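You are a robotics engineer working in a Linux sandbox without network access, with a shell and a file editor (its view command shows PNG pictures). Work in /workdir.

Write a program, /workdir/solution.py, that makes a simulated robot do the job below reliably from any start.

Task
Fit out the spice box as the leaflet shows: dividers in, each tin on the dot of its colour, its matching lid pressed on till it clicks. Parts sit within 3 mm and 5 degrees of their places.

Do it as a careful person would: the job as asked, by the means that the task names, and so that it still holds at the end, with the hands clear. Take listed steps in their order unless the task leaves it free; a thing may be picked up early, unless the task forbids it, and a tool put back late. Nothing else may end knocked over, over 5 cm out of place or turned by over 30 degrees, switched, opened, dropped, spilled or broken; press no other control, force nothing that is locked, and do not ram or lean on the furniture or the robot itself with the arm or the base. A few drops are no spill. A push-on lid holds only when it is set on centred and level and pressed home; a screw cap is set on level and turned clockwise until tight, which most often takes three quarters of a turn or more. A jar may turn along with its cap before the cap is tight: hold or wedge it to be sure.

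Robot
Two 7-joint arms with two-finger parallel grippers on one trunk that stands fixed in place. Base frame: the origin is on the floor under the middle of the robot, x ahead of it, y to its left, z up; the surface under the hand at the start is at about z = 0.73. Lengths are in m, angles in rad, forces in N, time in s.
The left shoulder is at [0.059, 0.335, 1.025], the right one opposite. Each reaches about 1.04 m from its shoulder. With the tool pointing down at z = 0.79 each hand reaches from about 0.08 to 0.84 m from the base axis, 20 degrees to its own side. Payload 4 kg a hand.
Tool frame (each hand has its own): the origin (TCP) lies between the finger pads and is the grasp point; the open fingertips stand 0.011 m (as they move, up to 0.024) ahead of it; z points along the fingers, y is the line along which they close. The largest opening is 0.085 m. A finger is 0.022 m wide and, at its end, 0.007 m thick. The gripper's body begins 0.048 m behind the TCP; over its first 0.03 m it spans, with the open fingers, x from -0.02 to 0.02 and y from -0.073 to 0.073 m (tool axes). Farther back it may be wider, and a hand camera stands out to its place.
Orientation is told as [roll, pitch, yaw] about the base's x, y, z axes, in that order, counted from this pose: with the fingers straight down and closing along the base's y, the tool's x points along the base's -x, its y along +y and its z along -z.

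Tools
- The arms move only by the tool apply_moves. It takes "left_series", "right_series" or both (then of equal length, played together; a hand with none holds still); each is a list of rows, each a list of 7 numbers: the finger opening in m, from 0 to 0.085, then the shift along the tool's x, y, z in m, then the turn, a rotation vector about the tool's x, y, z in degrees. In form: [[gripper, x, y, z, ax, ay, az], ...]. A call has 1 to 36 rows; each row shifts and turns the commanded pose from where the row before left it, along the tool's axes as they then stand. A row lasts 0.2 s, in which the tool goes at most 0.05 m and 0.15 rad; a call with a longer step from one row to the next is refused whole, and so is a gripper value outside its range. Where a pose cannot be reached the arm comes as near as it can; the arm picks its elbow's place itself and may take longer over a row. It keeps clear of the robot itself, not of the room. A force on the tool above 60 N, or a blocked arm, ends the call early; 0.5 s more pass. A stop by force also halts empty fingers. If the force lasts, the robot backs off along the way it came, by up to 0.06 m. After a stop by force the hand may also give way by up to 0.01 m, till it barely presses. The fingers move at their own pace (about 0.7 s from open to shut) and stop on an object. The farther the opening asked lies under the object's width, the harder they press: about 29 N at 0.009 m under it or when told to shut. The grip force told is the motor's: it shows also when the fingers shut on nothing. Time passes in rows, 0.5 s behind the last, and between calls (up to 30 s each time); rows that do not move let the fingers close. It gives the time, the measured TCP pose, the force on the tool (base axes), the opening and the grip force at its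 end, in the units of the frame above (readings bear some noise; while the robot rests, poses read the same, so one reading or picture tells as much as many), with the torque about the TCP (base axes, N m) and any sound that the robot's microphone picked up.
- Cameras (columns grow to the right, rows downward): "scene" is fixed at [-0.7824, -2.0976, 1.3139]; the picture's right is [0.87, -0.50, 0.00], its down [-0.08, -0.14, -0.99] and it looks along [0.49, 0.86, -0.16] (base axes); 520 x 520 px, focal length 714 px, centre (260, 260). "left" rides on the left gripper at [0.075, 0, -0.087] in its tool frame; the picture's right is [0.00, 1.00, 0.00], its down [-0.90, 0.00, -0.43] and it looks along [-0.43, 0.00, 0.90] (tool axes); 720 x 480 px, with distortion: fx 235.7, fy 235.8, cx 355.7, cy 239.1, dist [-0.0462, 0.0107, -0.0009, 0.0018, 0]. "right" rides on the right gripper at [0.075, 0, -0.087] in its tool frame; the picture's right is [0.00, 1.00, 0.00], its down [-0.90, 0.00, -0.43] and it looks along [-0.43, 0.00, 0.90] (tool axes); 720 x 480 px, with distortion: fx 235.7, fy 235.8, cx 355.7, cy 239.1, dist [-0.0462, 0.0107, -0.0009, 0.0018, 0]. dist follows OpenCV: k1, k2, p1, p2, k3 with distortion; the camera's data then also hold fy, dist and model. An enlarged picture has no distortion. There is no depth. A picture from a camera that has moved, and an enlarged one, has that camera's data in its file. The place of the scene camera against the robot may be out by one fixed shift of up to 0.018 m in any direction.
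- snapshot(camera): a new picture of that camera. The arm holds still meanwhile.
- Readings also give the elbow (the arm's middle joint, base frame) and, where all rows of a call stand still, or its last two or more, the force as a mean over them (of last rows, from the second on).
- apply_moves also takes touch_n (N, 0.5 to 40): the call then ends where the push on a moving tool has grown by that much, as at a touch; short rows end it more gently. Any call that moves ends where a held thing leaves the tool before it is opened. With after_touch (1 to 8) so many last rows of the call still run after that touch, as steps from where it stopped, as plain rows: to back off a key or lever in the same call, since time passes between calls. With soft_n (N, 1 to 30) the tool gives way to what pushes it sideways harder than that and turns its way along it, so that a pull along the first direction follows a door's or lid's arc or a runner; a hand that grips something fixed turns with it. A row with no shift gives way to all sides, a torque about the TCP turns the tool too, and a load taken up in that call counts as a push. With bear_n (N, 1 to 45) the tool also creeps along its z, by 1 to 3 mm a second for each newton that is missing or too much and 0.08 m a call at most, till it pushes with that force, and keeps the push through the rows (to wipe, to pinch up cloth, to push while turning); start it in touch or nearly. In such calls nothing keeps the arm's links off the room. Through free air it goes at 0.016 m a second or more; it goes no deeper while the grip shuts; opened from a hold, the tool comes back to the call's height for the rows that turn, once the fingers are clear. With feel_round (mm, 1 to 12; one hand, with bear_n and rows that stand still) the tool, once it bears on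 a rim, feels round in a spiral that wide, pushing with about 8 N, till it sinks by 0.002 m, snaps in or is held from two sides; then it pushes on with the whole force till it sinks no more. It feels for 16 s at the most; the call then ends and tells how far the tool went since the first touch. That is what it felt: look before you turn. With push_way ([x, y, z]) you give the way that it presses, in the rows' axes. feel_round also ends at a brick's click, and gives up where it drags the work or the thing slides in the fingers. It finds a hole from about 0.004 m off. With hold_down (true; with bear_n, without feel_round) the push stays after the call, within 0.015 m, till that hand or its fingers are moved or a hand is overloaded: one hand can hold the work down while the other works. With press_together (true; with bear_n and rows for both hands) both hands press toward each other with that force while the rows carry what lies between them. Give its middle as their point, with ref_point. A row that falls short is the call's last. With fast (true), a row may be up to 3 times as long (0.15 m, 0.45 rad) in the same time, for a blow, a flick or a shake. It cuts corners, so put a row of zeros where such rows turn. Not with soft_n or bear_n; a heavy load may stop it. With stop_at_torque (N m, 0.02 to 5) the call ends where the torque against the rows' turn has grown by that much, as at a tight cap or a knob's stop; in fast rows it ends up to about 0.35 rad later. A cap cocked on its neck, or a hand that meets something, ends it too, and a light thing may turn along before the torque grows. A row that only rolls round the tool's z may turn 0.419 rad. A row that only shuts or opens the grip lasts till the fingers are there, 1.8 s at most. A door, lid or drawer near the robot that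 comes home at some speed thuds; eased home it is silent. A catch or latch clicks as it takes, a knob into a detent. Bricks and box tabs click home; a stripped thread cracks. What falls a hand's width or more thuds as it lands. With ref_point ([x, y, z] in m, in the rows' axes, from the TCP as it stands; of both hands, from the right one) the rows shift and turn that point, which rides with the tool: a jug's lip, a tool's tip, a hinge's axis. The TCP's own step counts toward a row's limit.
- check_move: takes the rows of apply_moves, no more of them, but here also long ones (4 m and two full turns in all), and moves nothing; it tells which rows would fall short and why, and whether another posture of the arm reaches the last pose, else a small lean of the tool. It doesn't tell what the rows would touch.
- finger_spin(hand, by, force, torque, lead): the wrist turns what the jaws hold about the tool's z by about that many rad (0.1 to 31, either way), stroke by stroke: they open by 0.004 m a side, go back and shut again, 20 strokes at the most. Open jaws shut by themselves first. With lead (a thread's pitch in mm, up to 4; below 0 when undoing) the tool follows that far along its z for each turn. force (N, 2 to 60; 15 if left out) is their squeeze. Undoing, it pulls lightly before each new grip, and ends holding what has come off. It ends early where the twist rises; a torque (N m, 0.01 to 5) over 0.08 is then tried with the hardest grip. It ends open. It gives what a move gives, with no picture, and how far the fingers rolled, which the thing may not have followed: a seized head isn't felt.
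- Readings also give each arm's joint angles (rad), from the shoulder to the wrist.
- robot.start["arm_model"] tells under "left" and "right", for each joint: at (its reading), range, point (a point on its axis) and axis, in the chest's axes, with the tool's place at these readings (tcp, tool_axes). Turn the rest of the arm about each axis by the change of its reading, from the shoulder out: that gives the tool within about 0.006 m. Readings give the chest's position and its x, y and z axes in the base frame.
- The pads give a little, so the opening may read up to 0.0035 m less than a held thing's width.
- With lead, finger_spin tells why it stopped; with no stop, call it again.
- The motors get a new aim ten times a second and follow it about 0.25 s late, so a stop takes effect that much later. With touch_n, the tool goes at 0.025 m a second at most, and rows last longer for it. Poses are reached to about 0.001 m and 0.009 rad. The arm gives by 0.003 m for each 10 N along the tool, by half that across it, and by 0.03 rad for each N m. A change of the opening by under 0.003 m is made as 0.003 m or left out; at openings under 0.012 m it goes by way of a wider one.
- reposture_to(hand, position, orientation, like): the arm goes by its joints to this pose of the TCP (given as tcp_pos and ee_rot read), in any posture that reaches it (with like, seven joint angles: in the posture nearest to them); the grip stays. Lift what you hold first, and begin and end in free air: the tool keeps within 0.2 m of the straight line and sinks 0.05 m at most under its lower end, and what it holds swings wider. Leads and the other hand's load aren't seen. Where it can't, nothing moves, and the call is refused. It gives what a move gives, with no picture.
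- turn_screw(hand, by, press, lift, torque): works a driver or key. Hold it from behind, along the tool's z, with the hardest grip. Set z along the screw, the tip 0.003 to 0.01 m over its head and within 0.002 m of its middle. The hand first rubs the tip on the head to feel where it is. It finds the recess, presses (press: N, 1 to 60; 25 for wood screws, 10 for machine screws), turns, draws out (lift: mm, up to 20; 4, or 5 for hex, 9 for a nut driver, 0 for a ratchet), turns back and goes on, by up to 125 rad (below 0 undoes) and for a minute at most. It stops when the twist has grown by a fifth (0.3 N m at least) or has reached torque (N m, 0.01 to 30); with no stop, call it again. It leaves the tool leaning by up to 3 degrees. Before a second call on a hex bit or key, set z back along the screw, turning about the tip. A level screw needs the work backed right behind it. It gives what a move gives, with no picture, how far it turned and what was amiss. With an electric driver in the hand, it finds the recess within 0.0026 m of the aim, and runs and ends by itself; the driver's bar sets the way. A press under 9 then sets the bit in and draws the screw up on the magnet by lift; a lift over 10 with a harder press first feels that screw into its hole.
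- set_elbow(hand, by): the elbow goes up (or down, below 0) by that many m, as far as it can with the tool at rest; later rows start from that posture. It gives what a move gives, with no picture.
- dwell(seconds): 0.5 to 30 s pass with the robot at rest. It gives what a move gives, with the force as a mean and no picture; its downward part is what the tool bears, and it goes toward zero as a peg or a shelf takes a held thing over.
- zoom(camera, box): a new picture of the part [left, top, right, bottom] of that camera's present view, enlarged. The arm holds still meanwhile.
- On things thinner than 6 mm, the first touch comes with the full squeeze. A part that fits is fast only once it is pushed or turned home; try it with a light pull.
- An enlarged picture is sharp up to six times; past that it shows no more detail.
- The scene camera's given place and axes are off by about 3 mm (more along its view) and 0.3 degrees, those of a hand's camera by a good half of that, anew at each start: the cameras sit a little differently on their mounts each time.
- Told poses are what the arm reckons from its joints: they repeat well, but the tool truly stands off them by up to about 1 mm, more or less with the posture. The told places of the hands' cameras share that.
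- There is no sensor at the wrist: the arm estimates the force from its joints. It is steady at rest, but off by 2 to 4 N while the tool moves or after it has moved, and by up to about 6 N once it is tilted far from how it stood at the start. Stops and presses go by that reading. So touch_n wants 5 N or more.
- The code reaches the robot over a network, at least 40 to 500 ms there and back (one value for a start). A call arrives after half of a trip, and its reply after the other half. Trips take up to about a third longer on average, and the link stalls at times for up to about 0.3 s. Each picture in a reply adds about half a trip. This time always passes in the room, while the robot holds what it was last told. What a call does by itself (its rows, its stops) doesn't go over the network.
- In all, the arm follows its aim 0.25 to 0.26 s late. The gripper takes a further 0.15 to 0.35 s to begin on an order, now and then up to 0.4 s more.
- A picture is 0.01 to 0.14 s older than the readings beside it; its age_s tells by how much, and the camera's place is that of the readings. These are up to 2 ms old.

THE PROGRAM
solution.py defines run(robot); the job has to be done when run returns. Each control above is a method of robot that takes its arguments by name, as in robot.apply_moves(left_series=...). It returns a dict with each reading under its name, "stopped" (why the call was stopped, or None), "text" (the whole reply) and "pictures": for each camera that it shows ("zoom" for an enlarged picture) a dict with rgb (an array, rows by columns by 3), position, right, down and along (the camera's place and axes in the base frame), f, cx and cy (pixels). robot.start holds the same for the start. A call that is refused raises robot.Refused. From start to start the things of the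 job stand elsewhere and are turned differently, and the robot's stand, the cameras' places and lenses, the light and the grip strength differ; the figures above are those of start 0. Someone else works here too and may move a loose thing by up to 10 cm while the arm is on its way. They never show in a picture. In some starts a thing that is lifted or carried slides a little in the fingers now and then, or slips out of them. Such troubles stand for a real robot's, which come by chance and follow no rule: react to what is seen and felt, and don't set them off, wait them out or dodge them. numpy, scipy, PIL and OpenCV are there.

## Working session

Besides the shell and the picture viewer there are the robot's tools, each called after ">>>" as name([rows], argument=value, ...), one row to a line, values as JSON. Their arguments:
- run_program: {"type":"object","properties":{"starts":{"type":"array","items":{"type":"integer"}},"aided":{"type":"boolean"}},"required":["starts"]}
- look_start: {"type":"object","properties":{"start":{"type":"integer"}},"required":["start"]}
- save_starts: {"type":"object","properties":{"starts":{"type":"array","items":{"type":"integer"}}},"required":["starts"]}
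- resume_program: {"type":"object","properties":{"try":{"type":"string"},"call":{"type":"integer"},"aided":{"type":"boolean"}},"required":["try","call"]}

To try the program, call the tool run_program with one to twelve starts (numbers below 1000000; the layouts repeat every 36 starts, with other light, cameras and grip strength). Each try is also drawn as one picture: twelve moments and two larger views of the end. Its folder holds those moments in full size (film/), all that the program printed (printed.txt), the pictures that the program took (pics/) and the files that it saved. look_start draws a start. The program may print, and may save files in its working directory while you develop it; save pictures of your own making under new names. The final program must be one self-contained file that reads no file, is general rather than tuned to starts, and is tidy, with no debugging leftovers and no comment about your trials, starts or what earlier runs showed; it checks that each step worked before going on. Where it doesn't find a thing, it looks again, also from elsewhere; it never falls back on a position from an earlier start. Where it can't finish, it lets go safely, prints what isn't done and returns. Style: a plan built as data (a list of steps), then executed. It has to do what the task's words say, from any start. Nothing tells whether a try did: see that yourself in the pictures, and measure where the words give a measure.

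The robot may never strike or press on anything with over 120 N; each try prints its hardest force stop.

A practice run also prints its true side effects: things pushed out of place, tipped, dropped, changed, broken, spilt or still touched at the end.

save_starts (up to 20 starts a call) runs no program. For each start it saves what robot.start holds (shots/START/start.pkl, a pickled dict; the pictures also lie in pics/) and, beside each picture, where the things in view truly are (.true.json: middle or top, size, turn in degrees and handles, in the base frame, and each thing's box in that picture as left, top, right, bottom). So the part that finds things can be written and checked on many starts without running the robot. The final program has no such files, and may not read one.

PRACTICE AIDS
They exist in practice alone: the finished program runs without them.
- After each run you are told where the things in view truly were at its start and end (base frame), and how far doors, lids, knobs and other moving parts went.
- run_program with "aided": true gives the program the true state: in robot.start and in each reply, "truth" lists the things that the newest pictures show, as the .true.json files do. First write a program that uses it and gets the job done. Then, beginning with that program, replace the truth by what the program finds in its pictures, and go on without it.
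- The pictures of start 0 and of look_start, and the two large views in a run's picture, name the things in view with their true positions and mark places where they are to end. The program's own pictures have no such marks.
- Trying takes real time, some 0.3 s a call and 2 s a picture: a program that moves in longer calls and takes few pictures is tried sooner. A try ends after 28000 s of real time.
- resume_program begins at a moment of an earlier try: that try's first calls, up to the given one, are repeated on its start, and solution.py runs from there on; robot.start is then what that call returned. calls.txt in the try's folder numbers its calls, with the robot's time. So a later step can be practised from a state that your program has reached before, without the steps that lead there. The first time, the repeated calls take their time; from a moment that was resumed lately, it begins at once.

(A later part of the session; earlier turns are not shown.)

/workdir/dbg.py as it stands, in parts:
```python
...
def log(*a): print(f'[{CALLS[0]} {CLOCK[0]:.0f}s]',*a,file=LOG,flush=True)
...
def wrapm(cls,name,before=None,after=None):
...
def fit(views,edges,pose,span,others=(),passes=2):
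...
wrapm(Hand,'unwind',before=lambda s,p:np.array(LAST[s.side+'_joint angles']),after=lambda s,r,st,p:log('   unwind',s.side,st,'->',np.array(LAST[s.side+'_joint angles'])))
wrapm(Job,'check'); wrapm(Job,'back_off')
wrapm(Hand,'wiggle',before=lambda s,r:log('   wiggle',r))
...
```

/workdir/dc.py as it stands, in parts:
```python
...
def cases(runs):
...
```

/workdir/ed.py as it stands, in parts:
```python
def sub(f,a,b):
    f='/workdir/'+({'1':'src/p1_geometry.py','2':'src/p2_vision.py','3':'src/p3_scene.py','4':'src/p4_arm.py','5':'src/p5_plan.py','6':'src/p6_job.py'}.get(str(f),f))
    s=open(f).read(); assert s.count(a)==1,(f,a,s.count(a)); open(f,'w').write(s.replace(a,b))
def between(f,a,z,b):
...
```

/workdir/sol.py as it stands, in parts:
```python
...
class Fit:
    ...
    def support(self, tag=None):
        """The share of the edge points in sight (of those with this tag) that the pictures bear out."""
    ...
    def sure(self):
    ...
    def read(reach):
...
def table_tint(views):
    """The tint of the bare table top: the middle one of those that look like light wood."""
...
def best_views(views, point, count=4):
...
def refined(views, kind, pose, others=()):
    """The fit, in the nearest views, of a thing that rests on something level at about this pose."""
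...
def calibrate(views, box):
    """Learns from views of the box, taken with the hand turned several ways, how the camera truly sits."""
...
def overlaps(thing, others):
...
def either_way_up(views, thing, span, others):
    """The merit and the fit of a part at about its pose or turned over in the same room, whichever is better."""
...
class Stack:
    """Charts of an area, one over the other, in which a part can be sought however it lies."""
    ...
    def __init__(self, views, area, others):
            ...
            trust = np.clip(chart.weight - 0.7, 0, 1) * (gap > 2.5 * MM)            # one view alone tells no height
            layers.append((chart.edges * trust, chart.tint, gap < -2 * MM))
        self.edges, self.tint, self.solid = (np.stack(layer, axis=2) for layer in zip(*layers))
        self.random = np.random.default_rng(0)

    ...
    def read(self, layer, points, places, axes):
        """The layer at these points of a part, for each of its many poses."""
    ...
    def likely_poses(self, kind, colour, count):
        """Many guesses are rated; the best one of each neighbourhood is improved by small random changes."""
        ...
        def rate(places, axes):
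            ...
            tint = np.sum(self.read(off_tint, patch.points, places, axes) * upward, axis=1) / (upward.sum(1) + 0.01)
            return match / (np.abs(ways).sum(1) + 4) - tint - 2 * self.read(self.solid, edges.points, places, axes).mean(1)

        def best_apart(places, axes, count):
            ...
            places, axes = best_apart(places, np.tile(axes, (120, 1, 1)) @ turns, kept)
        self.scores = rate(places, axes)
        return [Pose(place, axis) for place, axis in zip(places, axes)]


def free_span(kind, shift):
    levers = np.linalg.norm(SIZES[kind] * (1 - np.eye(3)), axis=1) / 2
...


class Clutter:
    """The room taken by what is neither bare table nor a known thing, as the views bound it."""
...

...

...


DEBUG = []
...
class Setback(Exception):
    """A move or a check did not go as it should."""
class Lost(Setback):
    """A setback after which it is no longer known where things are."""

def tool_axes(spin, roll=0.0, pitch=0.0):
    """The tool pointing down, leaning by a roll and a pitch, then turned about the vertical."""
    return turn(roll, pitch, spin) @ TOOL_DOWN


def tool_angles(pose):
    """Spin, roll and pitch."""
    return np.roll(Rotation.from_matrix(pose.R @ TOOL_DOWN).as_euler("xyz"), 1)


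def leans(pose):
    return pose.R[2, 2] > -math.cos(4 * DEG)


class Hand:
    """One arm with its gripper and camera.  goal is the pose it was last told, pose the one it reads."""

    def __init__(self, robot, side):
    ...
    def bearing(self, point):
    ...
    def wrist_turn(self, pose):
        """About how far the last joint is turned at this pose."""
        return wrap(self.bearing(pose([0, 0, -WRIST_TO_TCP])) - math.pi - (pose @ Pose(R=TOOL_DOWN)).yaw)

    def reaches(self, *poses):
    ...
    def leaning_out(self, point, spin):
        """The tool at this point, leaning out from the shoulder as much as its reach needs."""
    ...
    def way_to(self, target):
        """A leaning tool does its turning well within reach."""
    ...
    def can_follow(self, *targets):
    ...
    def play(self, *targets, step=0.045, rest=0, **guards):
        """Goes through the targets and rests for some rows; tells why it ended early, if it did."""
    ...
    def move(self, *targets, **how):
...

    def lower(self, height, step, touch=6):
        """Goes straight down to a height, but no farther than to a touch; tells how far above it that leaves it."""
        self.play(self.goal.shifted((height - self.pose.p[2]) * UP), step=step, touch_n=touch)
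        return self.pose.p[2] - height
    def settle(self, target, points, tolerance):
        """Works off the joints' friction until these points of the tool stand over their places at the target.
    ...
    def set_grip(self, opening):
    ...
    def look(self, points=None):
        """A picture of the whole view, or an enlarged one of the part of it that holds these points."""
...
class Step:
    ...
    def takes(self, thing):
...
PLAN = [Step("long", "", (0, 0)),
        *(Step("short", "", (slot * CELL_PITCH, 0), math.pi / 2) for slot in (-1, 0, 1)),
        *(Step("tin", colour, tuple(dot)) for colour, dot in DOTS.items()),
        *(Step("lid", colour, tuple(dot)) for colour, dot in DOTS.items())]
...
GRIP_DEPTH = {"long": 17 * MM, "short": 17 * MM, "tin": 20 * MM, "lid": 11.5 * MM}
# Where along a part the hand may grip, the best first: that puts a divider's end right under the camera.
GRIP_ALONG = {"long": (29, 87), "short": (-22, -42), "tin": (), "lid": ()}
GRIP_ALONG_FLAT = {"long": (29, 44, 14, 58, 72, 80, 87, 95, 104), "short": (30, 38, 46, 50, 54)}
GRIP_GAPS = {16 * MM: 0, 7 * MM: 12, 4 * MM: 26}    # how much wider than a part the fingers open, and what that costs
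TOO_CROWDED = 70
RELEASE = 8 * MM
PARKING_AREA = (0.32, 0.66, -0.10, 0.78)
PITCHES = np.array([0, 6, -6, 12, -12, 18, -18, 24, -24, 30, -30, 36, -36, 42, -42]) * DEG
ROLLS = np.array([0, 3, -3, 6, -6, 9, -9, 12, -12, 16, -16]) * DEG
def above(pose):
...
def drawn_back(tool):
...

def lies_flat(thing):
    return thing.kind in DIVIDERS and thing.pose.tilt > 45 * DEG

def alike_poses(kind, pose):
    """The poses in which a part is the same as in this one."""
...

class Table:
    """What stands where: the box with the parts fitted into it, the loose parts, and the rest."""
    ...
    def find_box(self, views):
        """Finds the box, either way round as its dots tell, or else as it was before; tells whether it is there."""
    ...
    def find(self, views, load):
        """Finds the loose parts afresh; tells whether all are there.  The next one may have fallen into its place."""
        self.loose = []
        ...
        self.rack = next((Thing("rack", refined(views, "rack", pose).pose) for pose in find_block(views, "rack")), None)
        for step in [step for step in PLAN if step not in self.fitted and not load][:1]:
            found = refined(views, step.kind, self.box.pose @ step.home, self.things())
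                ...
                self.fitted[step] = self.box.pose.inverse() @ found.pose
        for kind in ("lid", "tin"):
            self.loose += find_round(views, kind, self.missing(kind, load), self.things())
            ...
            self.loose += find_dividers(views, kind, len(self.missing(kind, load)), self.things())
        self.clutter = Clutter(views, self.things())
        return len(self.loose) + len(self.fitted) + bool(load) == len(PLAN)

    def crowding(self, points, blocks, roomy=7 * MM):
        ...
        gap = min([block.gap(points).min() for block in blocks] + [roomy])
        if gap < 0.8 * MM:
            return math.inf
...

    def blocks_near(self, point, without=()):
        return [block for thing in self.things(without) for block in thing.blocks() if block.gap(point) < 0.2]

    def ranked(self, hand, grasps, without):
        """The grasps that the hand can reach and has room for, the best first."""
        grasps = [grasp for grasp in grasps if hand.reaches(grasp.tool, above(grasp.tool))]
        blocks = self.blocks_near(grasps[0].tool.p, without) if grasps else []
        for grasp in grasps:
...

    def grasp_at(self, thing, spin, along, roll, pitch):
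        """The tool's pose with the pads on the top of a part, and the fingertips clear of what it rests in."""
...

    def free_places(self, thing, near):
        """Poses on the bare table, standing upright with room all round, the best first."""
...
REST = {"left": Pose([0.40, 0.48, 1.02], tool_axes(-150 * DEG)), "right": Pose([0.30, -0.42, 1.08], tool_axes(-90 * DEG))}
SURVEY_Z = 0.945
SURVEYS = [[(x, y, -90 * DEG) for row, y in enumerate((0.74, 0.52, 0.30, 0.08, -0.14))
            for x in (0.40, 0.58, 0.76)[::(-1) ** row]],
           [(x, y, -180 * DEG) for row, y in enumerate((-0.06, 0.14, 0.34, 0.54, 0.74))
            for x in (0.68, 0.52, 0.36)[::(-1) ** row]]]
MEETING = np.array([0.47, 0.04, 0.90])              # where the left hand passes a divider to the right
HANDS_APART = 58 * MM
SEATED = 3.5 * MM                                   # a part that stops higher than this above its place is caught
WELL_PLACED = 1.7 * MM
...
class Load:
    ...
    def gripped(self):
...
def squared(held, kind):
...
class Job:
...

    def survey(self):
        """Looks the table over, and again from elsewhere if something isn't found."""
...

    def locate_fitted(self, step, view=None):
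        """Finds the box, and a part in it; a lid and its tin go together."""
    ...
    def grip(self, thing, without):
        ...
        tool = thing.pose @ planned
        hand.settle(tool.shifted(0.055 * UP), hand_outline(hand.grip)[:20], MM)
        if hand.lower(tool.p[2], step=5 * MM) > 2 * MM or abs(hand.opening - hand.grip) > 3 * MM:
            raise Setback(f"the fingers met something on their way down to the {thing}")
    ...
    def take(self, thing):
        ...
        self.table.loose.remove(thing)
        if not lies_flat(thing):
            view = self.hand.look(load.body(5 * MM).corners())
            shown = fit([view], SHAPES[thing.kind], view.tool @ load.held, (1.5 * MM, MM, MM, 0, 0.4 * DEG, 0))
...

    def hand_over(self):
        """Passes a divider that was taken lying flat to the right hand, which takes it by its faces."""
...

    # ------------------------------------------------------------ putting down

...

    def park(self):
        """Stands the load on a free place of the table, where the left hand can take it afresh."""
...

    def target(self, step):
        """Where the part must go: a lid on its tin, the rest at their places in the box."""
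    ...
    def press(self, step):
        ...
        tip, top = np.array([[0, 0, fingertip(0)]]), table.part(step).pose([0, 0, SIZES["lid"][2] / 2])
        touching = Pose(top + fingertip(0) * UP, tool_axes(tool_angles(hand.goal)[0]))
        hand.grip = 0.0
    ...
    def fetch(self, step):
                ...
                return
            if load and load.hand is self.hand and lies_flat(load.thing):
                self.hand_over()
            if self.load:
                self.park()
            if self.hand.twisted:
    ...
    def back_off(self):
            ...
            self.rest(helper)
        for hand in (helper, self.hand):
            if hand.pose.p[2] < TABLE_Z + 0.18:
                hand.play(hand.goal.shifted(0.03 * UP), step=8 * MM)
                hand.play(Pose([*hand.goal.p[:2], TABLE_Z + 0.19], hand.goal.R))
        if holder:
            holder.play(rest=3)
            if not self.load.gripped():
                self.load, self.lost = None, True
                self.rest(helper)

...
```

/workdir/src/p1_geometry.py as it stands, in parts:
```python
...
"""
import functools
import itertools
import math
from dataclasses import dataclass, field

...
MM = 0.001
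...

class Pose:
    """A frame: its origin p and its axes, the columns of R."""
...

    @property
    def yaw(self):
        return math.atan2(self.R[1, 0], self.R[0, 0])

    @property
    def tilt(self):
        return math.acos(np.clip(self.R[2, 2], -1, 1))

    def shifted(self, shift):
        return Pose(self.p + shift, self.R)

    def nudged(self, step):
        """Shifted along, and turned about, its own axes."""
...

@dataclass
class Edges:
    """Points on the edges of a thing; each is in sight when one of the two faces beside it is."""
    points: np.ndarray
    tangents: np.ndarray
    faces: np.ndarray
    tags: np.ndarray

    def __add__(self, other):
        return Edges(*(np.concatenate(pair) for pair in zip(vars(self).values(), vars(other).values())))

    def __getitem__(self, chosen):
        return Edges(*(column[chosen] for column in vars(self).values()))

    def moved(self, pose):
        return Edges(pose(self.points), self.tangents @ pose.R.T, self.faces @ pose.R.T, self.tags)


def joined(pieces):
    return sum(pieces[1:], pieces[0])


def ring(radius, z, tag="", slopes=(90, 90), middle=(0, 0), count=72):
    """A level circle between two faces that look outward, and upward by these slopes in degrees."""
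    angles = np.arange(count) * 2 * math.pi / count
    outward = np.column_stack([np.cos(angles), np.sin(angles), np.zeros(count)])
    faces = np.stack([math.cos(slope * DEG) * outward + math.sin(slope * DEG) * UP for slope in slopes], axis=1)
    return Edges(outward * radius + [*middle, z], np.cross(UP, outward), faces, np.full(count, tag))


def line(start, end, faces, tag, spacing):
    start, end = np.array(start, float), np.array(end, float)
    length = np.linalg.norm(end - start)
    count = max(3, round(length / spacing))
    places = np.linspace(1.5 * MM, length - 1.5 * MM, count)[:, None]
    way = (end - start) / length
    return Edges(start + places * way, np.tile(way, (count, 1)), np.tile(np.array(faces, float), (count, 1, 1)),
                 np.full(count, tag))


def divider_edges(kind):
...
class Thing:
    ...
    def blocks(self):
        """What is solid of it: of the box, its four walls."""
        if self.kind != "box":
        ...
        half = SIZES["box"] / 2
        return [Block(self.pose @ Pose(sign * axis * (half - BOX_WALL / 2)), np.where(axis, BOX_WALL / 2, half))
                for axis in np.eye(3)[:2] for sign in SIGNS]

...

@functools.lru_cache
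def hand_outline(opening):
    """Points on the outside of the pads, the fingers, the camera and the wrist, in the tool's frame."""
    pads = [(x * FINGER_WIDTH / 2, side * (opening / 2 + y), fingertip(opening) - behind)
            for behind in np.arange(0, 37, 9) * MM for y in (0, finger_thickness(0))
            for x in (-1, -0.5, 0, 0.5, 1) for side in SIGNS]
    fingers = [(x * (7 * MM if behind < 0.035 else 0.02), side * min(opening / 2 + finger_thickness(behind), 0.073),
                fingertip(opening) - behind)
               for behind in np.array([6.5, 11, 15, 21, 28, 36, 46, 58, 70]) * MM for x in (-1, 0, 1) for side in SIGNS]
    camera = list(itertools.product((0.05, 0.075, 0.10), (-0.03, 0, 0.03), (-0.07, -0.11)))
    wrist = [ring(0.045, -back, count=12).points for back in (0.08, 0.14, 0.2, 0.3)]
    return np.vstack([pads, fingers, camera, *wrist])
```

View /workdir/view/a.png

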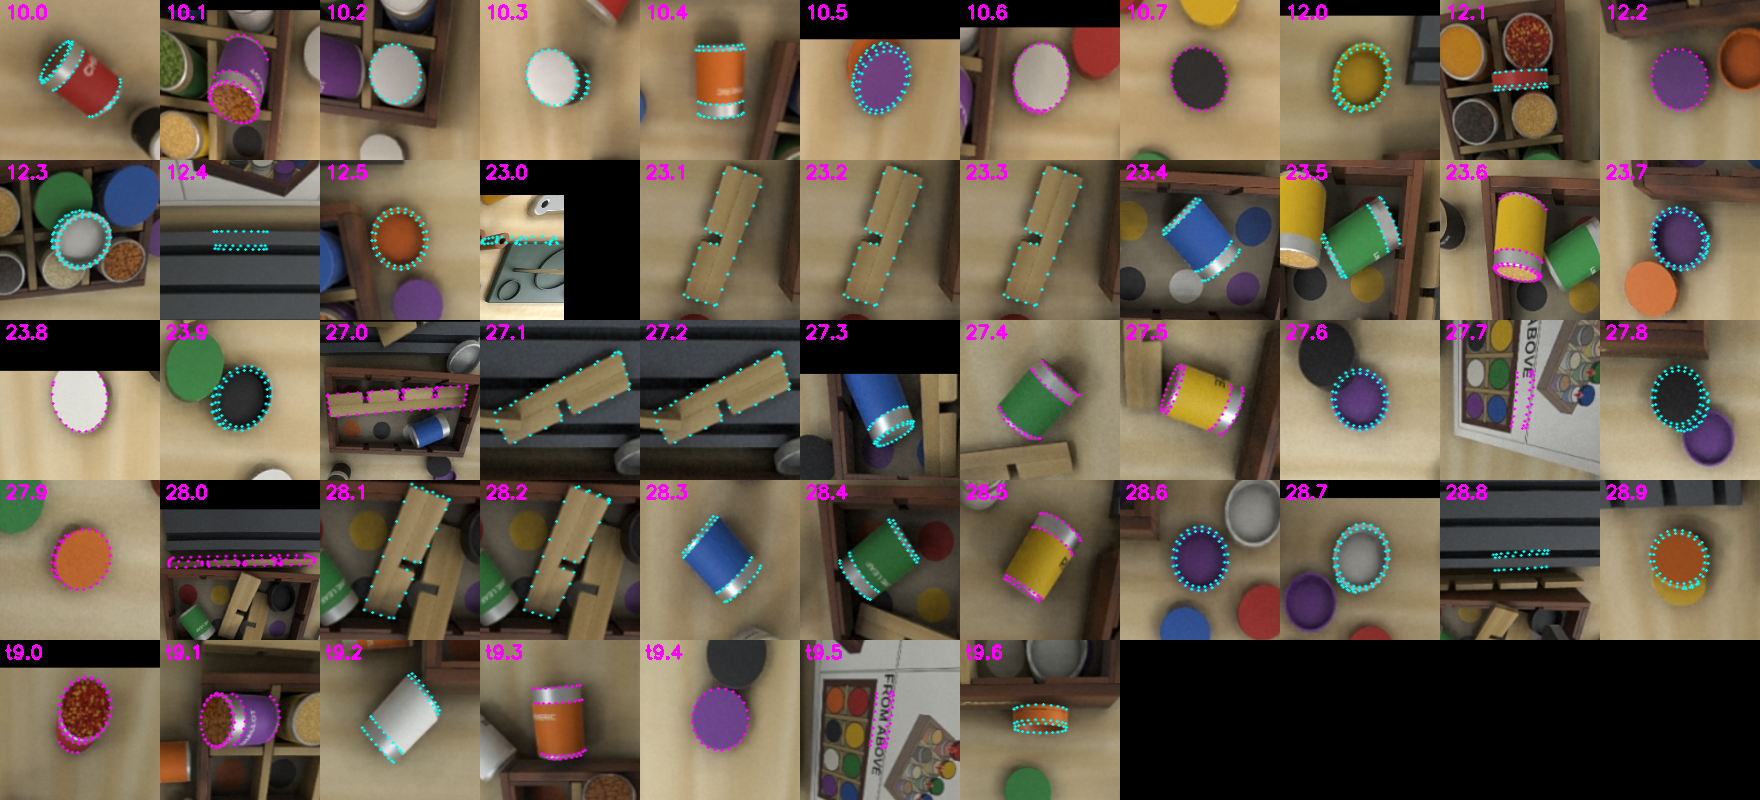

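```bash
cd /workdir && python3 - <<'E'
from ed import *
# ---- geometry
sub(1,'''    @property
    def body(self):''','''    @property
    def upright(self):
        return self.pose.tilt < DEG

    def is_like(self, other):
        return (self.kind, self.colour) == (other.kind, other.colour)

    def is_where(self, other):
        return np.linalg.norm(self.pose.p - other.pose.p) < 4 * MM and self.pose.R[:, 2] @ other.pose.R[:, 2] > 0.99

    @property
    def body(self):''')
sub(1,'''of the box, its four walls."""''','''of the box, its floor and its four walls."""''')
sub(1,'''        return [Block(self.pose @ Pose(sign * axis * (half - BOX_WALL / 2)), np.where(axis, BOX_WALL / 2, half))
                for axis in np.eye(3)[:2] for sign in SIGNS]''','''        floor = Block(self.pose @ Pose((BOX_FLOOR - half[2]) / 2 * UP), np.r_[half[:2], (BOX_FLOOR + half[2]) / 2])
        return [floor] + [Block(self.pose @ Pose(sign * axis * (half - BOX_WALL / 2)), np.where(axis, BOX_WALL / 2, half))
                          for axis in np.eye(3)[:2] for sign in SIGNS]''')
sub(1,'''class Pose:''','''def unit(vector):
    return vector / np.linalg.norm(vector)


def upward_across(axis):
    """The direction square to an axis that is nearest to up."""
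    return unit(UP - axis[2] * axis)


class Pose:''')
sub(1,'''    def shifted(self, shift):''','''    def levelled(self):
        return Pose(self.p, turn(yaw=self.yaw))

    def shifted(self, shift):''')
open('src/p1_geometry.py','a').write('''

@functools.lru_cache
def hand_blocks(opening):
    """The fingers, the body, the camera and the wrist, roughly, in the tool's frame."""
    tip, inner = fingertip(opening), opening / 2
    spans = [[(-0.011, 0.011), side * np.array([inner, inner + thickness]), (tip - start, tip - end)]
             for side in SIGNS for start, end, thickness in ((0, 0.015, 0.012), (0.015, 0.036, 0.017))]
    spans += [[(-0.02, 0.02), side * np.array([inner, 0.073]), (tip - 0.036, -BODY_BEHIND_TCP)] for side in SIGNS]
    spans += [[(-0.02, 0.02), (-0.073, 0.073), (-BODY_BEHIND_TCP, -0.08)], [(0, 0.10), (-0.03, 0.03), (-0.07, -0.11)],
              [(-0.045, 0.045), (-0.045, 0.045), (-0.08, -0.3)]]
    return [Block(Pose(np.mean(span, axis=1)), np.ptp(span, axis=1) / 2) for span in spans]
''')
# ---- scene
sub(3,'''            layers.append((chart.edges * trust, chart.tint, gap < -2 * MM))
        self.edges, self.tint, self.solid = (np.stack(layer, axis=2) for layer in zip(*layers))''','''            layers.append((chart.edges * trust, chart.tint, gap.astype(np.float32)))
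        self.edges, self.tint, self.gap = (np.stack(layer, axis=2) for layer in zip(*layers))''')
sub(3,'''            return match / (np.abs(ways).sum(1) + 4) - tint - 2 * self.read(self.solid, edges.points, places, axes).mean(1)
''','''            gaps = self.read(self.gap, edges.points, places, axes)
            sunk, afloat = np.mean(gaps < -2 * MM, axis=1), gaps.min(1) > 4.5 * MM
            return match / (np.abs(ways).sum(1) + 10) - tint - 2 * sunk - 0.1 * afloat
''')
sub(3,'''        self.scores = rate(places, axes)
''','')
between(3,'def free_span(kind, shift):','class Clutter:','''def find_tumbled(views, area, kind, colour, others):
    """Poses in which a part may lie in an area, any way up and on top of anything, with their merits; the best first."""
    levers = np.linalg.norm(SIZES[kind] * (1 - np.eye(3)), axis=1) / 2
    span = 4 * MM * np.r_[1, 1, 1, np.array([1, 1, kind in DIVIDERS]) / levers]
    rated, found = [], []
    for pose in Stack(views, area, others).likely_poses(kind, colour, 14):
        worth, fitted = either_way_up(best_views(views, pose.p, 5), Thing(kind, pose, colour), span, others)
        rated.append((worth, Thing(kind, fitted.pose, colour)))
    parts = [thing for thing in others if thing.kind != "box"]
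    for worth, thing in sorted(rated, key=lambda pair: -pair[0]):
        if not overlaps(thing, parts + [other for _, other in found]):
            found.append((worth, thing))
    return found


def stood_level(views, thing, others):
    """A part that is found about upright on one of the level surfaces is taken to stand on it exactly."""
    half = SIZES[thing.kind] / 2
    foot = thing.pose(half * [(1, 0, -1), (-1, 0, -1), (0, 1, -1), (0, -1, -1)])[:, 2] - TABLE_Z
    for floor in (0, RACK_FLOOR, SIZES["box"][2] / 2 + BOX_FLOOR):
        if thing.pose.tilt < 6 * DEG and np.abs(foot - floor).max() < 3.5 * MM:
            level = Pose([*thing.pose.p[:2], TABLE_Z + floor + half[2]], turn(yaw=thing.pose.yaw))
            return Thing(thing.kind, refined(views, thing.kind, level, others).pose, thing.colour)
    return thing


''')
# ---- arm
between(4,'def tool_axes(','def leans(','''def tool_axes(spin, roll=0.0, pitch=0.0):
    """The tool pointing down, leaning by a roll and a pitch at once, then turned about the vertical."""
    return Rotation.from_rotvec([0, 0, spin]).as_matrix() @ Rotation.from_rotvec([roll, pitch, 0]).as_matrix() @ TOOL_DOWN


def tool_spin(pose):
    axes = pose.R @ TOOL_DOWN
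    return math.atan2(axes[1, 0] - axes[0, 1], axes[0, 0] + axes[1, 1])


def tool_angles(pose):
    """Spin, roll and pitch."""
    spin = tool_spin(pose)
    return np.r_[spin, Rotation.from_matrix(turn(yaw=-spin) @ pose.R @ TOOL_DOWN).as_rotvec()[:2]]


''')
sub(4,'(pose @ Pose(R=TOOL_DOWN)).yaw)','tool_spin(pose))')
sub(4,'''    def lower(self, height, step, touch=6):
        """Goes straight down to a height, but no farther than to a touch; tells how far above it that leaves it."""
        self.play(self.goal.shifted((height - self.pose.p[2]) * UP), step=step, touch_n=touch)''','''    def lower(self, height, step, touch=6, line=UP):
        """Goes down a line to a height, but no farther than to a touch; tells how far above it that leaves it."""
        self.play(self.goal.shifted((height - self.pose.p[2]) * line / line[2]), step=step, touch_n=touch)''')
# ---- plan
sub(5,'''GRIP_ALONG = {"long": (29, 87), "short": (-22, -42), "tin": (), "lid": ()}
GRIP_ALONG_FLAT = {"long": (29, 44, 14, 58, 72, 80, 87, 95, 104), "short": (30, 38, 46, 50, 54)}
''','''GRIP_ALONG = {"long": (29, 87, 104), "short": (-22, -42, -52)}
GRIP_ALONG_TUMBLED = {"long": (29, 44, 14, 58, 72, 80, 87, 95, 104), "short": (30, 38, 46, 50, 54, 15), "tin": (14, 3, 22),
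                      "lid": (0.5,)}
''')
between(5,'def lies_flat(thing):','def alike_poses','')
between(5,'@dataclass\nclass Grasp:','class Table:','''@dataclass
class Grasp:
    cost: float
    tool: Pose
    width: float
    opening: float
    line: np.ndarray = field(default_factory=UP.copy)       # along which the fingers come down


def jaw_frames(thing):
    """Frames at the middle of a part for jaws that close along y, with z upward; and the half sizes of its contact in each."""
    (x, y, z), pose = SIZES[thing.kind] / 2, thing.pose
    long, axis = pose.R[:, 0], pose.R[:, 2]
    if thing.kind in DIVIDERS:
        choices = [(way * pose.R[:, k], np.cross(long, pose.R[:, k]), half)
                   for k, half in ((1, (x, y, z)), (2, (x, z, y))) for way in SIGNS]
    else:
        level = np.cross(UP, axis) if pose.tilt > DEG else pose.R[:, 1]
        diameters = Rotation.from_rotvec(np.outer(np.arange(0, 360, 15) * DEG, axis)).apply(unit(level))
        choices = [(across, axis, (0, y, z)) if abs(axis[2]) > 0.5 else (across, np.cross(axis, across), (z, y, 0))
                   for across in diameters]
        choices += [(way * axis, upward_across(axis), (0, z, y)) for way in SIGNS if abs(axis[2]) < 0.5]
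    for across, upward, half in choices:
        if abs(across[2]) < (0.75 if thing.kind in DIVIDERS else 0.5):
            upward = upward * np.sign(upward[2])
            yield Pose(pose.p, np.column_stack([np.cross(across, upward), across, upward])), np.array(half)


def can_stand(kind, held, width):
    """Whether a part that is held so can be stood upright on the table by the same hand."""
    tool = held.inverse()
    return (tool.R[2, 2] < -math.cos(52 * DEG) and abs(tool.R[2, 1]) < 0.3
            and tool(hand_outline(width))[:, 2].min() > 1.5 * MM - SIZES[kind][2] / 2)


def takings(kind, held, width):
    """Poses, in the frame of a part that is held so, in which the other hand has room to take it by its top."""
    length, thickness, height = SIZES[kind]
    alongs = sorted(np.arange(-length / 2 + 0.012, length / 2 - 0.011, 7 * MM), key=abs) if kind in DIVIDERS else [0]
    openings = (width + 2 * RELEASE, thickness + TAKING_GAP)
    for along, spin in itertools.product(alongs, np.arange(0, 360, 180 if kind in DIVIDERS else 30) * DEG):
        tool = Pose([along, 0, height / 2 - GRIP_DEPTH[kind] + fingertip(thickness)], tool_axes(spin))
        pairs = ((held @ tool, *openings), ((held @ tool).inverse(), *openings[::-1]))
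        if all(block.gap(pose(hand_outline(other))).min() > 5 * MM for pose, one, other in pairs for block in hand_blocks(one)):
            yield tool


def righting_cost(kind, held, width):
    return 0 if can_stand(kind, held, width) else 10 if any(takings(kind, held, width)) else 45


''')
sub(5,'RELEASE = 8 * MM\n','RELEASE = 8 * MM\nTAKING_GAP = 20 * MM\n')
between(5,'''        for step in [step for step in PLAN if step not in self.fitted and not load][:1]:''','''        for kind in ("lid", "tin"):''','')
sub(5,'''"""Finds the loose parts afresh; tells whether all are there.  The next one may have fallen into its place."""''','''"""Finds afresh the loose parts that rest on the table or in the rack; tells whether that is all of them."""''')
sub(5,'''        self.clutter = Clutter(views, self.things())
        return len(self.loose) + len(self.fitted) + bool(load) == len(PLAN)
''','''        return not self.unfound(load)

    def unfound(self, load):
        """The steps whose parts are not in the box, not in the hand and not known to lie anywhere."""
        steps = [step for step in PLAN if step not in self.fitted]
        for thing in self.loose + [load] * bool(load):
            steps.remove(next(step for step in steps if step.takes(thing)))
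        return steps
''')
between(5,'    def blocks_near(self, point','    def ranked(','')
sub(5,'''blocks = self.blocks_near(grasps[0].tool.p, without) if grasps else []''','''blocks = blocks_near(self.things(without), grasps[0].tool.p, 0.3) if grasps else []''')
sub(5,'''        if gap < 0.8 * MM:''','''        if gap < 0.8 * MM or points[:, 2].min() < TABLE_Z:''')
between(5,'    def grasp_at(','    def free_places(','''    def grasp_at(self, thing, frame, half, along, roll, pitch, blocks):
        """The pads on the top of a part, the fingertips clear of what it rests on; None if too little is left to grip."""
        width, line = 2 * half[1], upward_across(frame.R[:, 1])
        depth = min(GRIP_DEPTH[thing.kind], 2 * half[2] or math.inf)
        steady = np.column_stack([np.cross(frame.R[:, 1], line), frame.R[:, 1], line])
        axes = steady @ Rotation.from_euler("XY", [roll, pitch]).as_matrix() @ TOOL_DOWN
        tool = Pose(frame([-along, 0, max(half[2] - depth / 2, 0)]) + axes[:, 2] * (depth / 2 - fingertip(width)), axes)
        tool = tool.shifted(max(0, TABLE_Z + 1.8 * MM - tool(hand_outline(width))[:, 2].min()) * line / line[2])
        rises = np.arange(0, max(0.55 * depth, 2.5 * MM) if half[2] else 6 * MM, MM)
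        tips = tool(hand_outline(width)[:20]) + rises[:, None, None] * line
        clear = np.all([block.gap(tips).min(1) > 1.7 * MM for block in blocks] + [rises >= 0], axis=0)
        rise = rises[np.argmax(clear)]
        cost = (2 * abs(roll) + abs(pitch) + 1.5 * math.acos(line[2])) / DEG + 2 * rise / MM
        return Grasp(cost, tool.shifted(rise * line), width, width, line)

    def grasps(self, hand, thing, without):
        """An upright part is gripped with the least lean that the reach allows; a tumbled one so that it can be righted."""
        blocks, grasps = blocks_near(self.things(without), thing.pose.p, SIZES[thing.kind][0] / 2 + 0.04), []
        rolls = ROLLS if thing.upright and thing.kind in DIVIDERS else [0]
        leans_tried = sorted(itertools.product(rolls, PITCHES), key=lambda lean: 2 * abs(lean[0]) + abs(lean[1]))
        for frame, half in jaw_frames(thing):
            alongs, rank_cost = (GRIP_ALONG, 25) if thing.upright else (GRIP_ALONG_TUMBLED, 1)
            for rank, along in enumerate(np.outer(alongs[thing.kind], [MM, -MM]).ravel() if half[0] else [0]):
                tried = (self.grasp_at(thing, frame, half, along, *lean, blocks) for lean in leans_tried)
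                reached = (grasp for grasp in tried if hand.reaches(grasp.tool, above(grasp.tool)))
                for grasp in itertools.islice(reached, 1 if thing.upright else 7):
                    grasps += [replace(grasp, cost=grasp.cost + rank_cost * rank + extra, opening=grasp.width + gap)
                               for gap, extra in GRIP_GAPS.items()]
        grasps = self.ranked(hand, grasps, without)[:60]
        for grasp in grasps if not thing.upright else []:
            grasp.cost += righting_cost(thing.kind, grasp.tool.inverse() @ thing.pose, grasp.width)
        return sorted(grasps, key=lambda grasp: grasp.cost)

    def next_to_take(self, hand, step):
        """What lies on the box, or the part for this step that is easiest to grip; or else a neighbour in its way."""
        def trouble(thing):
            return min((grasp.cost for grasp in self.grasps(hand, thing, [thing])), default=math.inf)

        parts = ([thing for thing in self.loose if self.box.body.gap([*thing.pose.p[:2], self.box.pose.p[2]]) < 0]
                 or [thing for thing in self.loose if step.takes(thing)])
        if not parts:
            raise Lost(f"the {step} is nowhere in sight")
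        troubles = {part: trouble(part) for part in parts}
        part = min(parts, key=lambda part: troubles[part] + 50 * (not part.upright))
        outline = part.pose(SHAPES[part.kind].points)
        neighbours = [thing for thing in self.loose if thing is not part and thing.body.gap(outline).min() < 0.03]
        return min(neighbours, key=trouble) if neighbours and troubles[part] > TOO_CROWDED else part

''')
sub(1,'from dataclasses import dataclass, field','from dataclasses import dataclass, field, replace')
# ---- job
sub(6,'''MEETING = np.array([0.47, 0.04, 0.90])              # where the left hand passes a divider to the right
HANDS_APART = 58 * MM
''','''MEETING = np.array([0.47, 0.08, 0.92])              # where the left hand passes a part to the right
''')
between(6,'    def survey(self):','    def locate_fitted','''    def look_round(self, place, radius):
        """Enlarged views of a place from four sides, as far as they can be reached."""
        hand, views = self.hand, []
        corners = Block(Pose(place), np.array([radius, radius, 0.03]), True).corners()
        for spin in hand.bearing(place) - np.array([55, 135, 225, 305]) * DEG:
            axes = tool_axes(spin)
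            eye = np.r_[(place + 0.1 * axes[:, 0])[:2], TABLE_Z + 0.28]
            with contextlib.suppress(Setback):
                views.append(self.look_from(hand.leaning_out(eye - axes @ CAMERA_IN_TOOL.p, spin), corners))
        return views

    def inspect(self, step, place, radius):
        """Looks closely for the part of a step, which may lie any way within this radius of a place."""
        place, radius = np.r_[place[:2], TABLE_Z + 0.03], max(radius, SIZES[step.kind][0] / 2 + 0.03)
        views, others = self.look_round(place, radius), self.table.things()
        area = np.add.outer(place[:2], (radius + 0.03) * SIGNS).ravel()
        for worth, thing in find_tumbled(views, area, step.kind, step.colour, others)[:1]:
            DEBUG.append((step.kind, thing.pose.p, worth, thing.pose.tilt / DEG))
            if worth > 0.3 and np.linalg.norm((thing.pose.p - place)[:2]) > 0.05 and radius > SEARCH_RADIUS - MM:
                return self.inspect(step, thing.pose.p, 0.07)
            if worth > 0.42:
                return stood_level(views, thing, others)
        return None

    def account_for_parts(self, views, known):
        """Looks closely at the parts that are not where they were known to be, and seeks those that weren't found."""
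        table = self.table
        moved = [thing for thing in table.loose if known and not any(map(thing.is_where, known))]
        gone = [thing for thing in known if not any(map(thing.is_where, table.loose))]
        table.loose = [thing for thing in table.loose if thing not in moved]

        def leads(step):
            for things, radius in ((moved, 0.07), (gone, SEARCH_RADIUS)):
                for thing in [thing for thing in things if step.takes(thing)]:
                    things.remove(thing)
                    yield thing.pose.p, radius
            for _, thing in find_tumbled(views, WORK_AREA, step.kind, step.colour, table.things())[:3]:
                yield thing.pose.p, 0.07

        for step in table.unfound(self.load and self.load.thing):
            table.loose += itertools.islice(filter(None, (self.inspect(step, *lead) for lead in leads(step))), 1)
        table.clutter = Clutter(views, table.things())

    def survey(self):
        """Looks the table over, and again from elsewhere if something isn't found."""
        table, known, views = self.table, self.table.loose, []
        if not self.load or self.load.hand is self.hand:
            self.rest(self.helper)
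        if not self.load:
            self.hand.grip = FULL_OPENING
        if self.hand.twisted:
            self.rest(self.hand)
        for stops in SURVEYS:
            for x, y, spin in stops:
                with contextlib.suppress(Setback):
                    views.append(self.look_from(self.hand.leaning_out(np.array([x, y, SURVEY_Z]), spin)))
            if len(views) < len(stops) / 2:
                raise Setback("the hand cannot move over the table")
            self.hand.optics.table = table_tint(views)
            if not table.find_box(views):
                continue
            self.calibrated = self.calibrated or calibrate(
                [self.look_at_box(spin * DEG, height) for spin, height in
                 ((-90, 0.21), (-180, 0.29), (-270, 0.21), (-225, 0.25))], table.box)
            self.lost = not self.calibrated
            if self.calibrated and table.find(views, self.load and self.load.thing):
                break
        if self.lost:
            raise Lost("the box is nowhere in sight")
        self.account_for_parts(views, known)

    def locate(self, thing, without=(), shift=8 * MM, view=None):
        """Finds a thing again where it is thought to be, in this view or in a new, enlarged one."""
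        view = view or self.look(Block(thing.pose, thing.body.half + shift, thing.body.round).corners())
        lie = thing.pose.levelled().inverse() @ thing.pose
        yaw = shift / SIZES[thing.kind][0] * (math.sin(lie.tilt) if thing.kind in ROUND else 1)
        found = fit([view], SHAPES[thing.kind].moved(lie), thing.pose.levelled(), (shift, shift, 0, 0, 0, yaw),
                    self.table.things(without), passes=3)
        if not (found.sure() if thing.upright else found.support() > 0.35):
            raise Lost(f"the {thing} is not where it was")
        thing.pose = found.pose @ lie
        return view

''')
sub(6,'SURVEY_Z = 0.945\n','SURVEY_Z = 0.945\nSEARCH_RADIUS = 0.16\n')
sub(1,'import functools\n','import contextlib\nimport functools\n')
sub(6,'''        hand.settle(tool.shifted(0.055 * UP), hand_outline(hand.grip)[:20], MM)
        if hand.lower(tool.p[2], step=5 * MM) > 2 * MM or''','''        hand.settle(tool.shifted(0.055 * grasp.line / grasp.line[2]), hand_outline(hand.grip)[:20], MM)
        if hand.lower(tool.p[2], step=5 * MM, line=grasp.line) > 2 * MM or''')
sub(6,'''        if not lies_flat(thing):
            view = self.hand.look''','''        if thing.upright:
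            view = self.hand.look''')
between(6,'    def hand_over(self):','    # ------------------------------------------------------------ putting down','''    def meetings(self):
        """Poses of the left hand, and of the right in the load's frame, in which they can pass it; the easiest first."""
        hand, helper, load = self.hand, self.helper, self.load
        choices = []
        for rank, grip in enumerate(itertools.islice(takings(load.thing.kind, load.held, load.width), 8)):
            pointing = (load.held @ grip).R[:, 2]
            axes, _ = Rotation.align_vectors([(0, 1, 0), -UP], [unit(pointing - UP), pointing + UP + 1e-6], [math.inf, 1])
            for pitch, yaw in itertools.product(np.arange(-180, 180, 30) * DEG, np.array([0, 20, -20, 40, -40]) * DEG):
                giving = Pose(R=turn(0, pitch, yaw) @ axes.as_matrix())
                giving.p = MEETING - giving(load.held.p)
                taking = giving @ load.held @ grip
                if max(giving.R[2, 2], taking.R[2, 2]) < 0.15 and hand.reaches(giving) and helper.reaches(taking, drawn_back(taking)):
                    strain = hand.wrist_turn(giving) ** 2 + helper.wrist_turn(taking) ** 2 + 8 * yaw ** 2
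                    choices.append((strain + 8 * max(giving.R[2, 2], taking.R[2, 2]) + 0.3 * rank, giving, grip))
        return [choice[1:] for choice in sorted(choices, key=lambda choice: choice[0])]

    def hand_over(self):
        """Passes a tumbled part to the right hand, which takes it by its top; tells whether there is a way to."""
        hand, helper, load = self.hand, self.helper, self.load
        for giving, grip in self.meetings()[:40]:
            taking = giving @ load.held @ grip
            if hand.can_follow(*hand.way_to(giving)) and helper.can_follow(*helper.way_to(drawn_back(taking)), taking):
                break
        else:
            return False
        hand.move(*hand.way_to(giving), rest=2)
        taking = hand.pose @ load.held @ grip
        taken = Load(helper, load.thing, SIZES[load.thing.kind][1], squared(grip.inverse(), load.thing.kind))
        helper.grip = taken.width + TAKING_GAP
        helper.move(*helper.way_to(drawn_back(taking)), rest=2)
        helper.move(taking, step=5 * MM, touch_n=8)
        helper.set_grip(taken.width - 12 * MM)
        if not taken.gripped():
            raise Setback(f"the right hand did not close on the {load.thing}")
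        self.load = taken
        hand.set_grip(load.width + 2 * RELEASE)
        hand.move(drawn_back(hand.goal), step=0.02)
        self.rest(hand)
        return True

''')
between(6,'    def park(self):','    def target(self','''    def put_down(self, lie):
        """Sets the load down on a free place, lying so in the frame of that place; tells whether it can."""
        load, hand = self.load, self.load.hand
        half = SIZES[load.thing.kind] / 2
        lie = lie.shifted(-(half[2] + Block(lie, half, load.thing.kind in ROUND).corners()[:, 2].min()) * UP)
        for place in self.table.free_places(load.thing, hand.goal.p)[:600]:
            tool = self.hand.reaches(Pose(place.p + 0.13 * UP, tool_axes(math.pi))) and self.placing(load, place @ lie)
            if tool:
                break
        else:
            return False
        hand.move(*hand.way_to(above(tool)), tool.shifted(0.07 * UP), rest=1)
        if hand.lower(tool.p[2] - 5 * MM, step=3 * MM) > 0.03 or not load.gripped():
            raise Lost(f"the {load.thing} could not be set down")
        load.thing.pose = tool @ load.held
        self.table.loose.append(load.thing)
        self.let_go(load)
        self.rest(self.helper)
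        return True

    def park(self):
        """Stands the load upright where the left hand can take it afresh; or else lays it where there is room to grip it."""
        load, pose = self.load, self.load.thing.pose
        if can_stand(load.thing.kind, load.held, load.width) and self.put_down(Pose()):
            return
        if load.hand is self.hand and not load.thing.upright and self.hand_over():
            return self.park()
        if load.hand is not self.hand or not self.put_down(pose.levelled().inverse() @ pose):
            raise Setback(f"there is no free place for the {load.thing}")
        raise Lost(f"the {load.thing} has to be gripped another way")

''')
sub(6,'''            if load and load.hand is self.hand and lies_flat(load.thing):
                self.hand_over()
            if self.load:
                self.park()''','''            if load:
                self.park()''')
sub(6,'''        touching = Pose(top + fingertip(0) * UP, tool_axes(tool_angles(hand.goal)[0]))''','''        touching = Pose(top + fingertip(0) * UP, tool_axes(tool_spin(hand.goal)))''')
sub(6,'''        for hand in (helper, self.hand):
            if hand.pose.p[2] <''','''        if holder:
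            self.load.thing.pose.p = self.load.body().pose.p
        for hand in (helper, self.hand):
            if hand.pose.p[2] <''')
sub(6,'''                self.load, self.lost = None, True
''','''                self.table.loose.append(self.load.thing)
                self.load, self.lost = None, True
''')
s=open('dbg.py').read()
s=s.replace("wrapm(Job,'check');","""def _ins(s,r,st,step,*a):
    log('   inspected',step,a[0]*1000,a[1],'->',r and f'{r.pose.p*1000} tilt {r.pose.tilt/DEG:.0f}',[f'{d[2]:.2f}' for d in DEBUG],'pic',PICS[0]-1); DEBUG.clear()
wrapm(Job,'inspect',after=_ins)
wrapm(Job,'put_down',after=lambda s,r,st,lie:log('   put_down',r,f'{lie.tilt/DEG:.0f}'))
wrapm(Job,'check');""")
open('dbg.py','w').write(s)
E
./build.sh dbg.py; cat > t30.py <<'E'
from dc import *
import time,multiprocessing as mp
F25=pickle.load(open('found25.pkl','rb'))
class NoClutter:
    def gap(s,p): return np.ones(p.shape[:-1])
def mk(side):
    h=Hand.__new__(Hand); h.side=side; h.mirror=1 if side=='left' else -1; h.shoulder=SHOULDER*[1,h.mirror,1]; return h
def one(c):
    p,R,m=F25[c['name']]
    if m<.45: return None
    O=things(c); T=Table(); T.box,T.rack=O[0],O[1]; T.loose=O[2:]; T.clutter=NoClutter()
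    th=stood_level(views(c),Thing(c['kind'],Pose(p,R),c['colour']),O); t0=time.time(); G=T.grasps(mk('left'),th,[])
    s=f"{c['name']} {c['kind']} t{th.pose.tilt/DEG:.0f}"
    if not G: return s+' NONE'
    g=G[0]; held=squared(g.tool.inverse()@th.pose,th.kind); J=Job.__new__(Job); J.hand,J.helper=mk('left'),mk('right'); J.load=Load(J.hand,th,g.width,held)
    rc=righting_cost(th.kind,held,g.width)
    return s+f" c{g.cost:.0f} w{g.width*1000:.0f}+{(g.opening-g.width)*1000:.0f} r,p{np.round(tool_angles(g.tool)[1:]/DEG)} R{rc} M{len(J.meetings()) if rc==10 else ''} {time.time()-t0:.0f}s"
with mp.Pool(2) as p: R=[r for r in p.map(one,[c for c in cases(sorted(glob.glob('runs/025_*'))) if c['kind']!='survey'],1) if r]
print('\n'.join(' | '.join(R[i:i+3]) for i in range(0,len(R),3)))
E
python3 t30.py
```

```text
10.1 tin t45 c26 w42+7 r,p[0. 0.] R0 M 0s | 10.2 tin t178 c11 w42+16 r,p[-1. -0.] R10 M194 0s | 10.5 lid t28 c49 w48+16 r,p[-0. -0.] R45 M 0s
10.6 lid t0 c1 w48+16 r,p[0. 0.] R0 M 0s | 10.7 lid t0 c0 w48+16 r,p[0. 0.] R0 M 0s | 12.0 lid t177 c11 w48+16 r,p[1. 0.] R10 M145 0s
12.1 lid t90 c10 w14+16 r,p[-0. -0.] R10 M87 0s | 12.2 lid t0 c1 w48+16 r,p[0. 0.] R0 M 0s | 12.3 lid t174 c16 w48+16 r,p[ 0. -0.] R10 M145 0s
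12.5 lid t168 c11 w48+16 r,p[0. 0.] R10 M150 0s | 23.0 long t50 NONE | 23.1 short t90 c24 w32+16 r,p[0. 6.] R10 M128 0s
23.2 short t90 c16 w32+16 r,p[-0. -0.] R10 M128 0s | 23.3 short t89 NONE | 23.4 tin t91 c11 w42+16 r,p[0. 0.] R10 M30 1s
23.5 tin t90 c24 w42+16 r,p[-0.  0.] R10 M123 1s | 23.6 tin t72 c33 w42+16 r,p[-0. -6.] R10 M29 1s | 23.7 lid t177 c16 w48+16 r,p[ 3. -0.] R10 M143 0s
23.8 lid t0 c0 w48+16 r,p[0. 0.] R0 M 0s | 23.9 lid t178 c11 w48+16 r,p[0. 0.] R10 M145 0s | 27.0 long t9 c2 w8+16 r,p[ 0. -0.] R0 M 1s
27.1 short t178 c21 w8+16 r,p[2. 0.] R10 M198 0s | 27.2 short t5 c1 w8+16 r,p[0. 0.] R0 M 0s | 27.3 tin t90 c27 w58+16 r,p[0. 0.] R10 M56 1s
27.4 tin t89 c10 w42+16 r,p[0. 0.] R10 M27 1s | 27.5 tin t89 c11 w42+16 r,p[0. 0.] R10 M110 1s | 27.6 lid t179 c11 w48+16 r,p[-1.  0.] R10 M143 0s
27.7 lid t145 c24 w48+16 r,p[0. 0.] R10 M79 0s | 27.8 lid t19 c26 w48+16 r,p[  9. -12.] R0 M 0s | 27.9 lid t0 c0 w48+16 r,p[0. 0.] R0 M 0s
28.0 long t0 NONE | 28.1 short t82 c23 w32+16 r,p[-8. -0.] R10 M15 0s | 28.2 short t82 c23 w32+16 r,p[-8. -0.] R10 M15 0s
28.3 tin t90 c10 w58+16 r,p[-0.  0.] R10 M56 1s | 28.4 tin t92 c27 w42+16 r,p[0. 0.] R10 M32 1s | 28.5 tin t91 c12 w58+16 r,p[-1. -0.] R10 M55 1s
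28.6 lid t178 c12 w48+16 r,p[-1.  0.] R10 M145 0s | 28.7 lid t22 c30 w48+16 r,p[  6. -12.] R0 M 0s | 28.8 lid t163 NONE
28.9 lid t28 c31 w48+16 r,p[  0. -30.] R0 M 0s | t9.0 tin t0 c0 w42+16 r,p[0. 0.] R0 M 0s | t9.3 tin t92 c11 w42+16 r,p[0. 0.] R10 M26 1s
t9.4 lid t0 c0 w48+16 r,p[0. 0.] R0 M 0s | t9.5 lid t178 NONE
```

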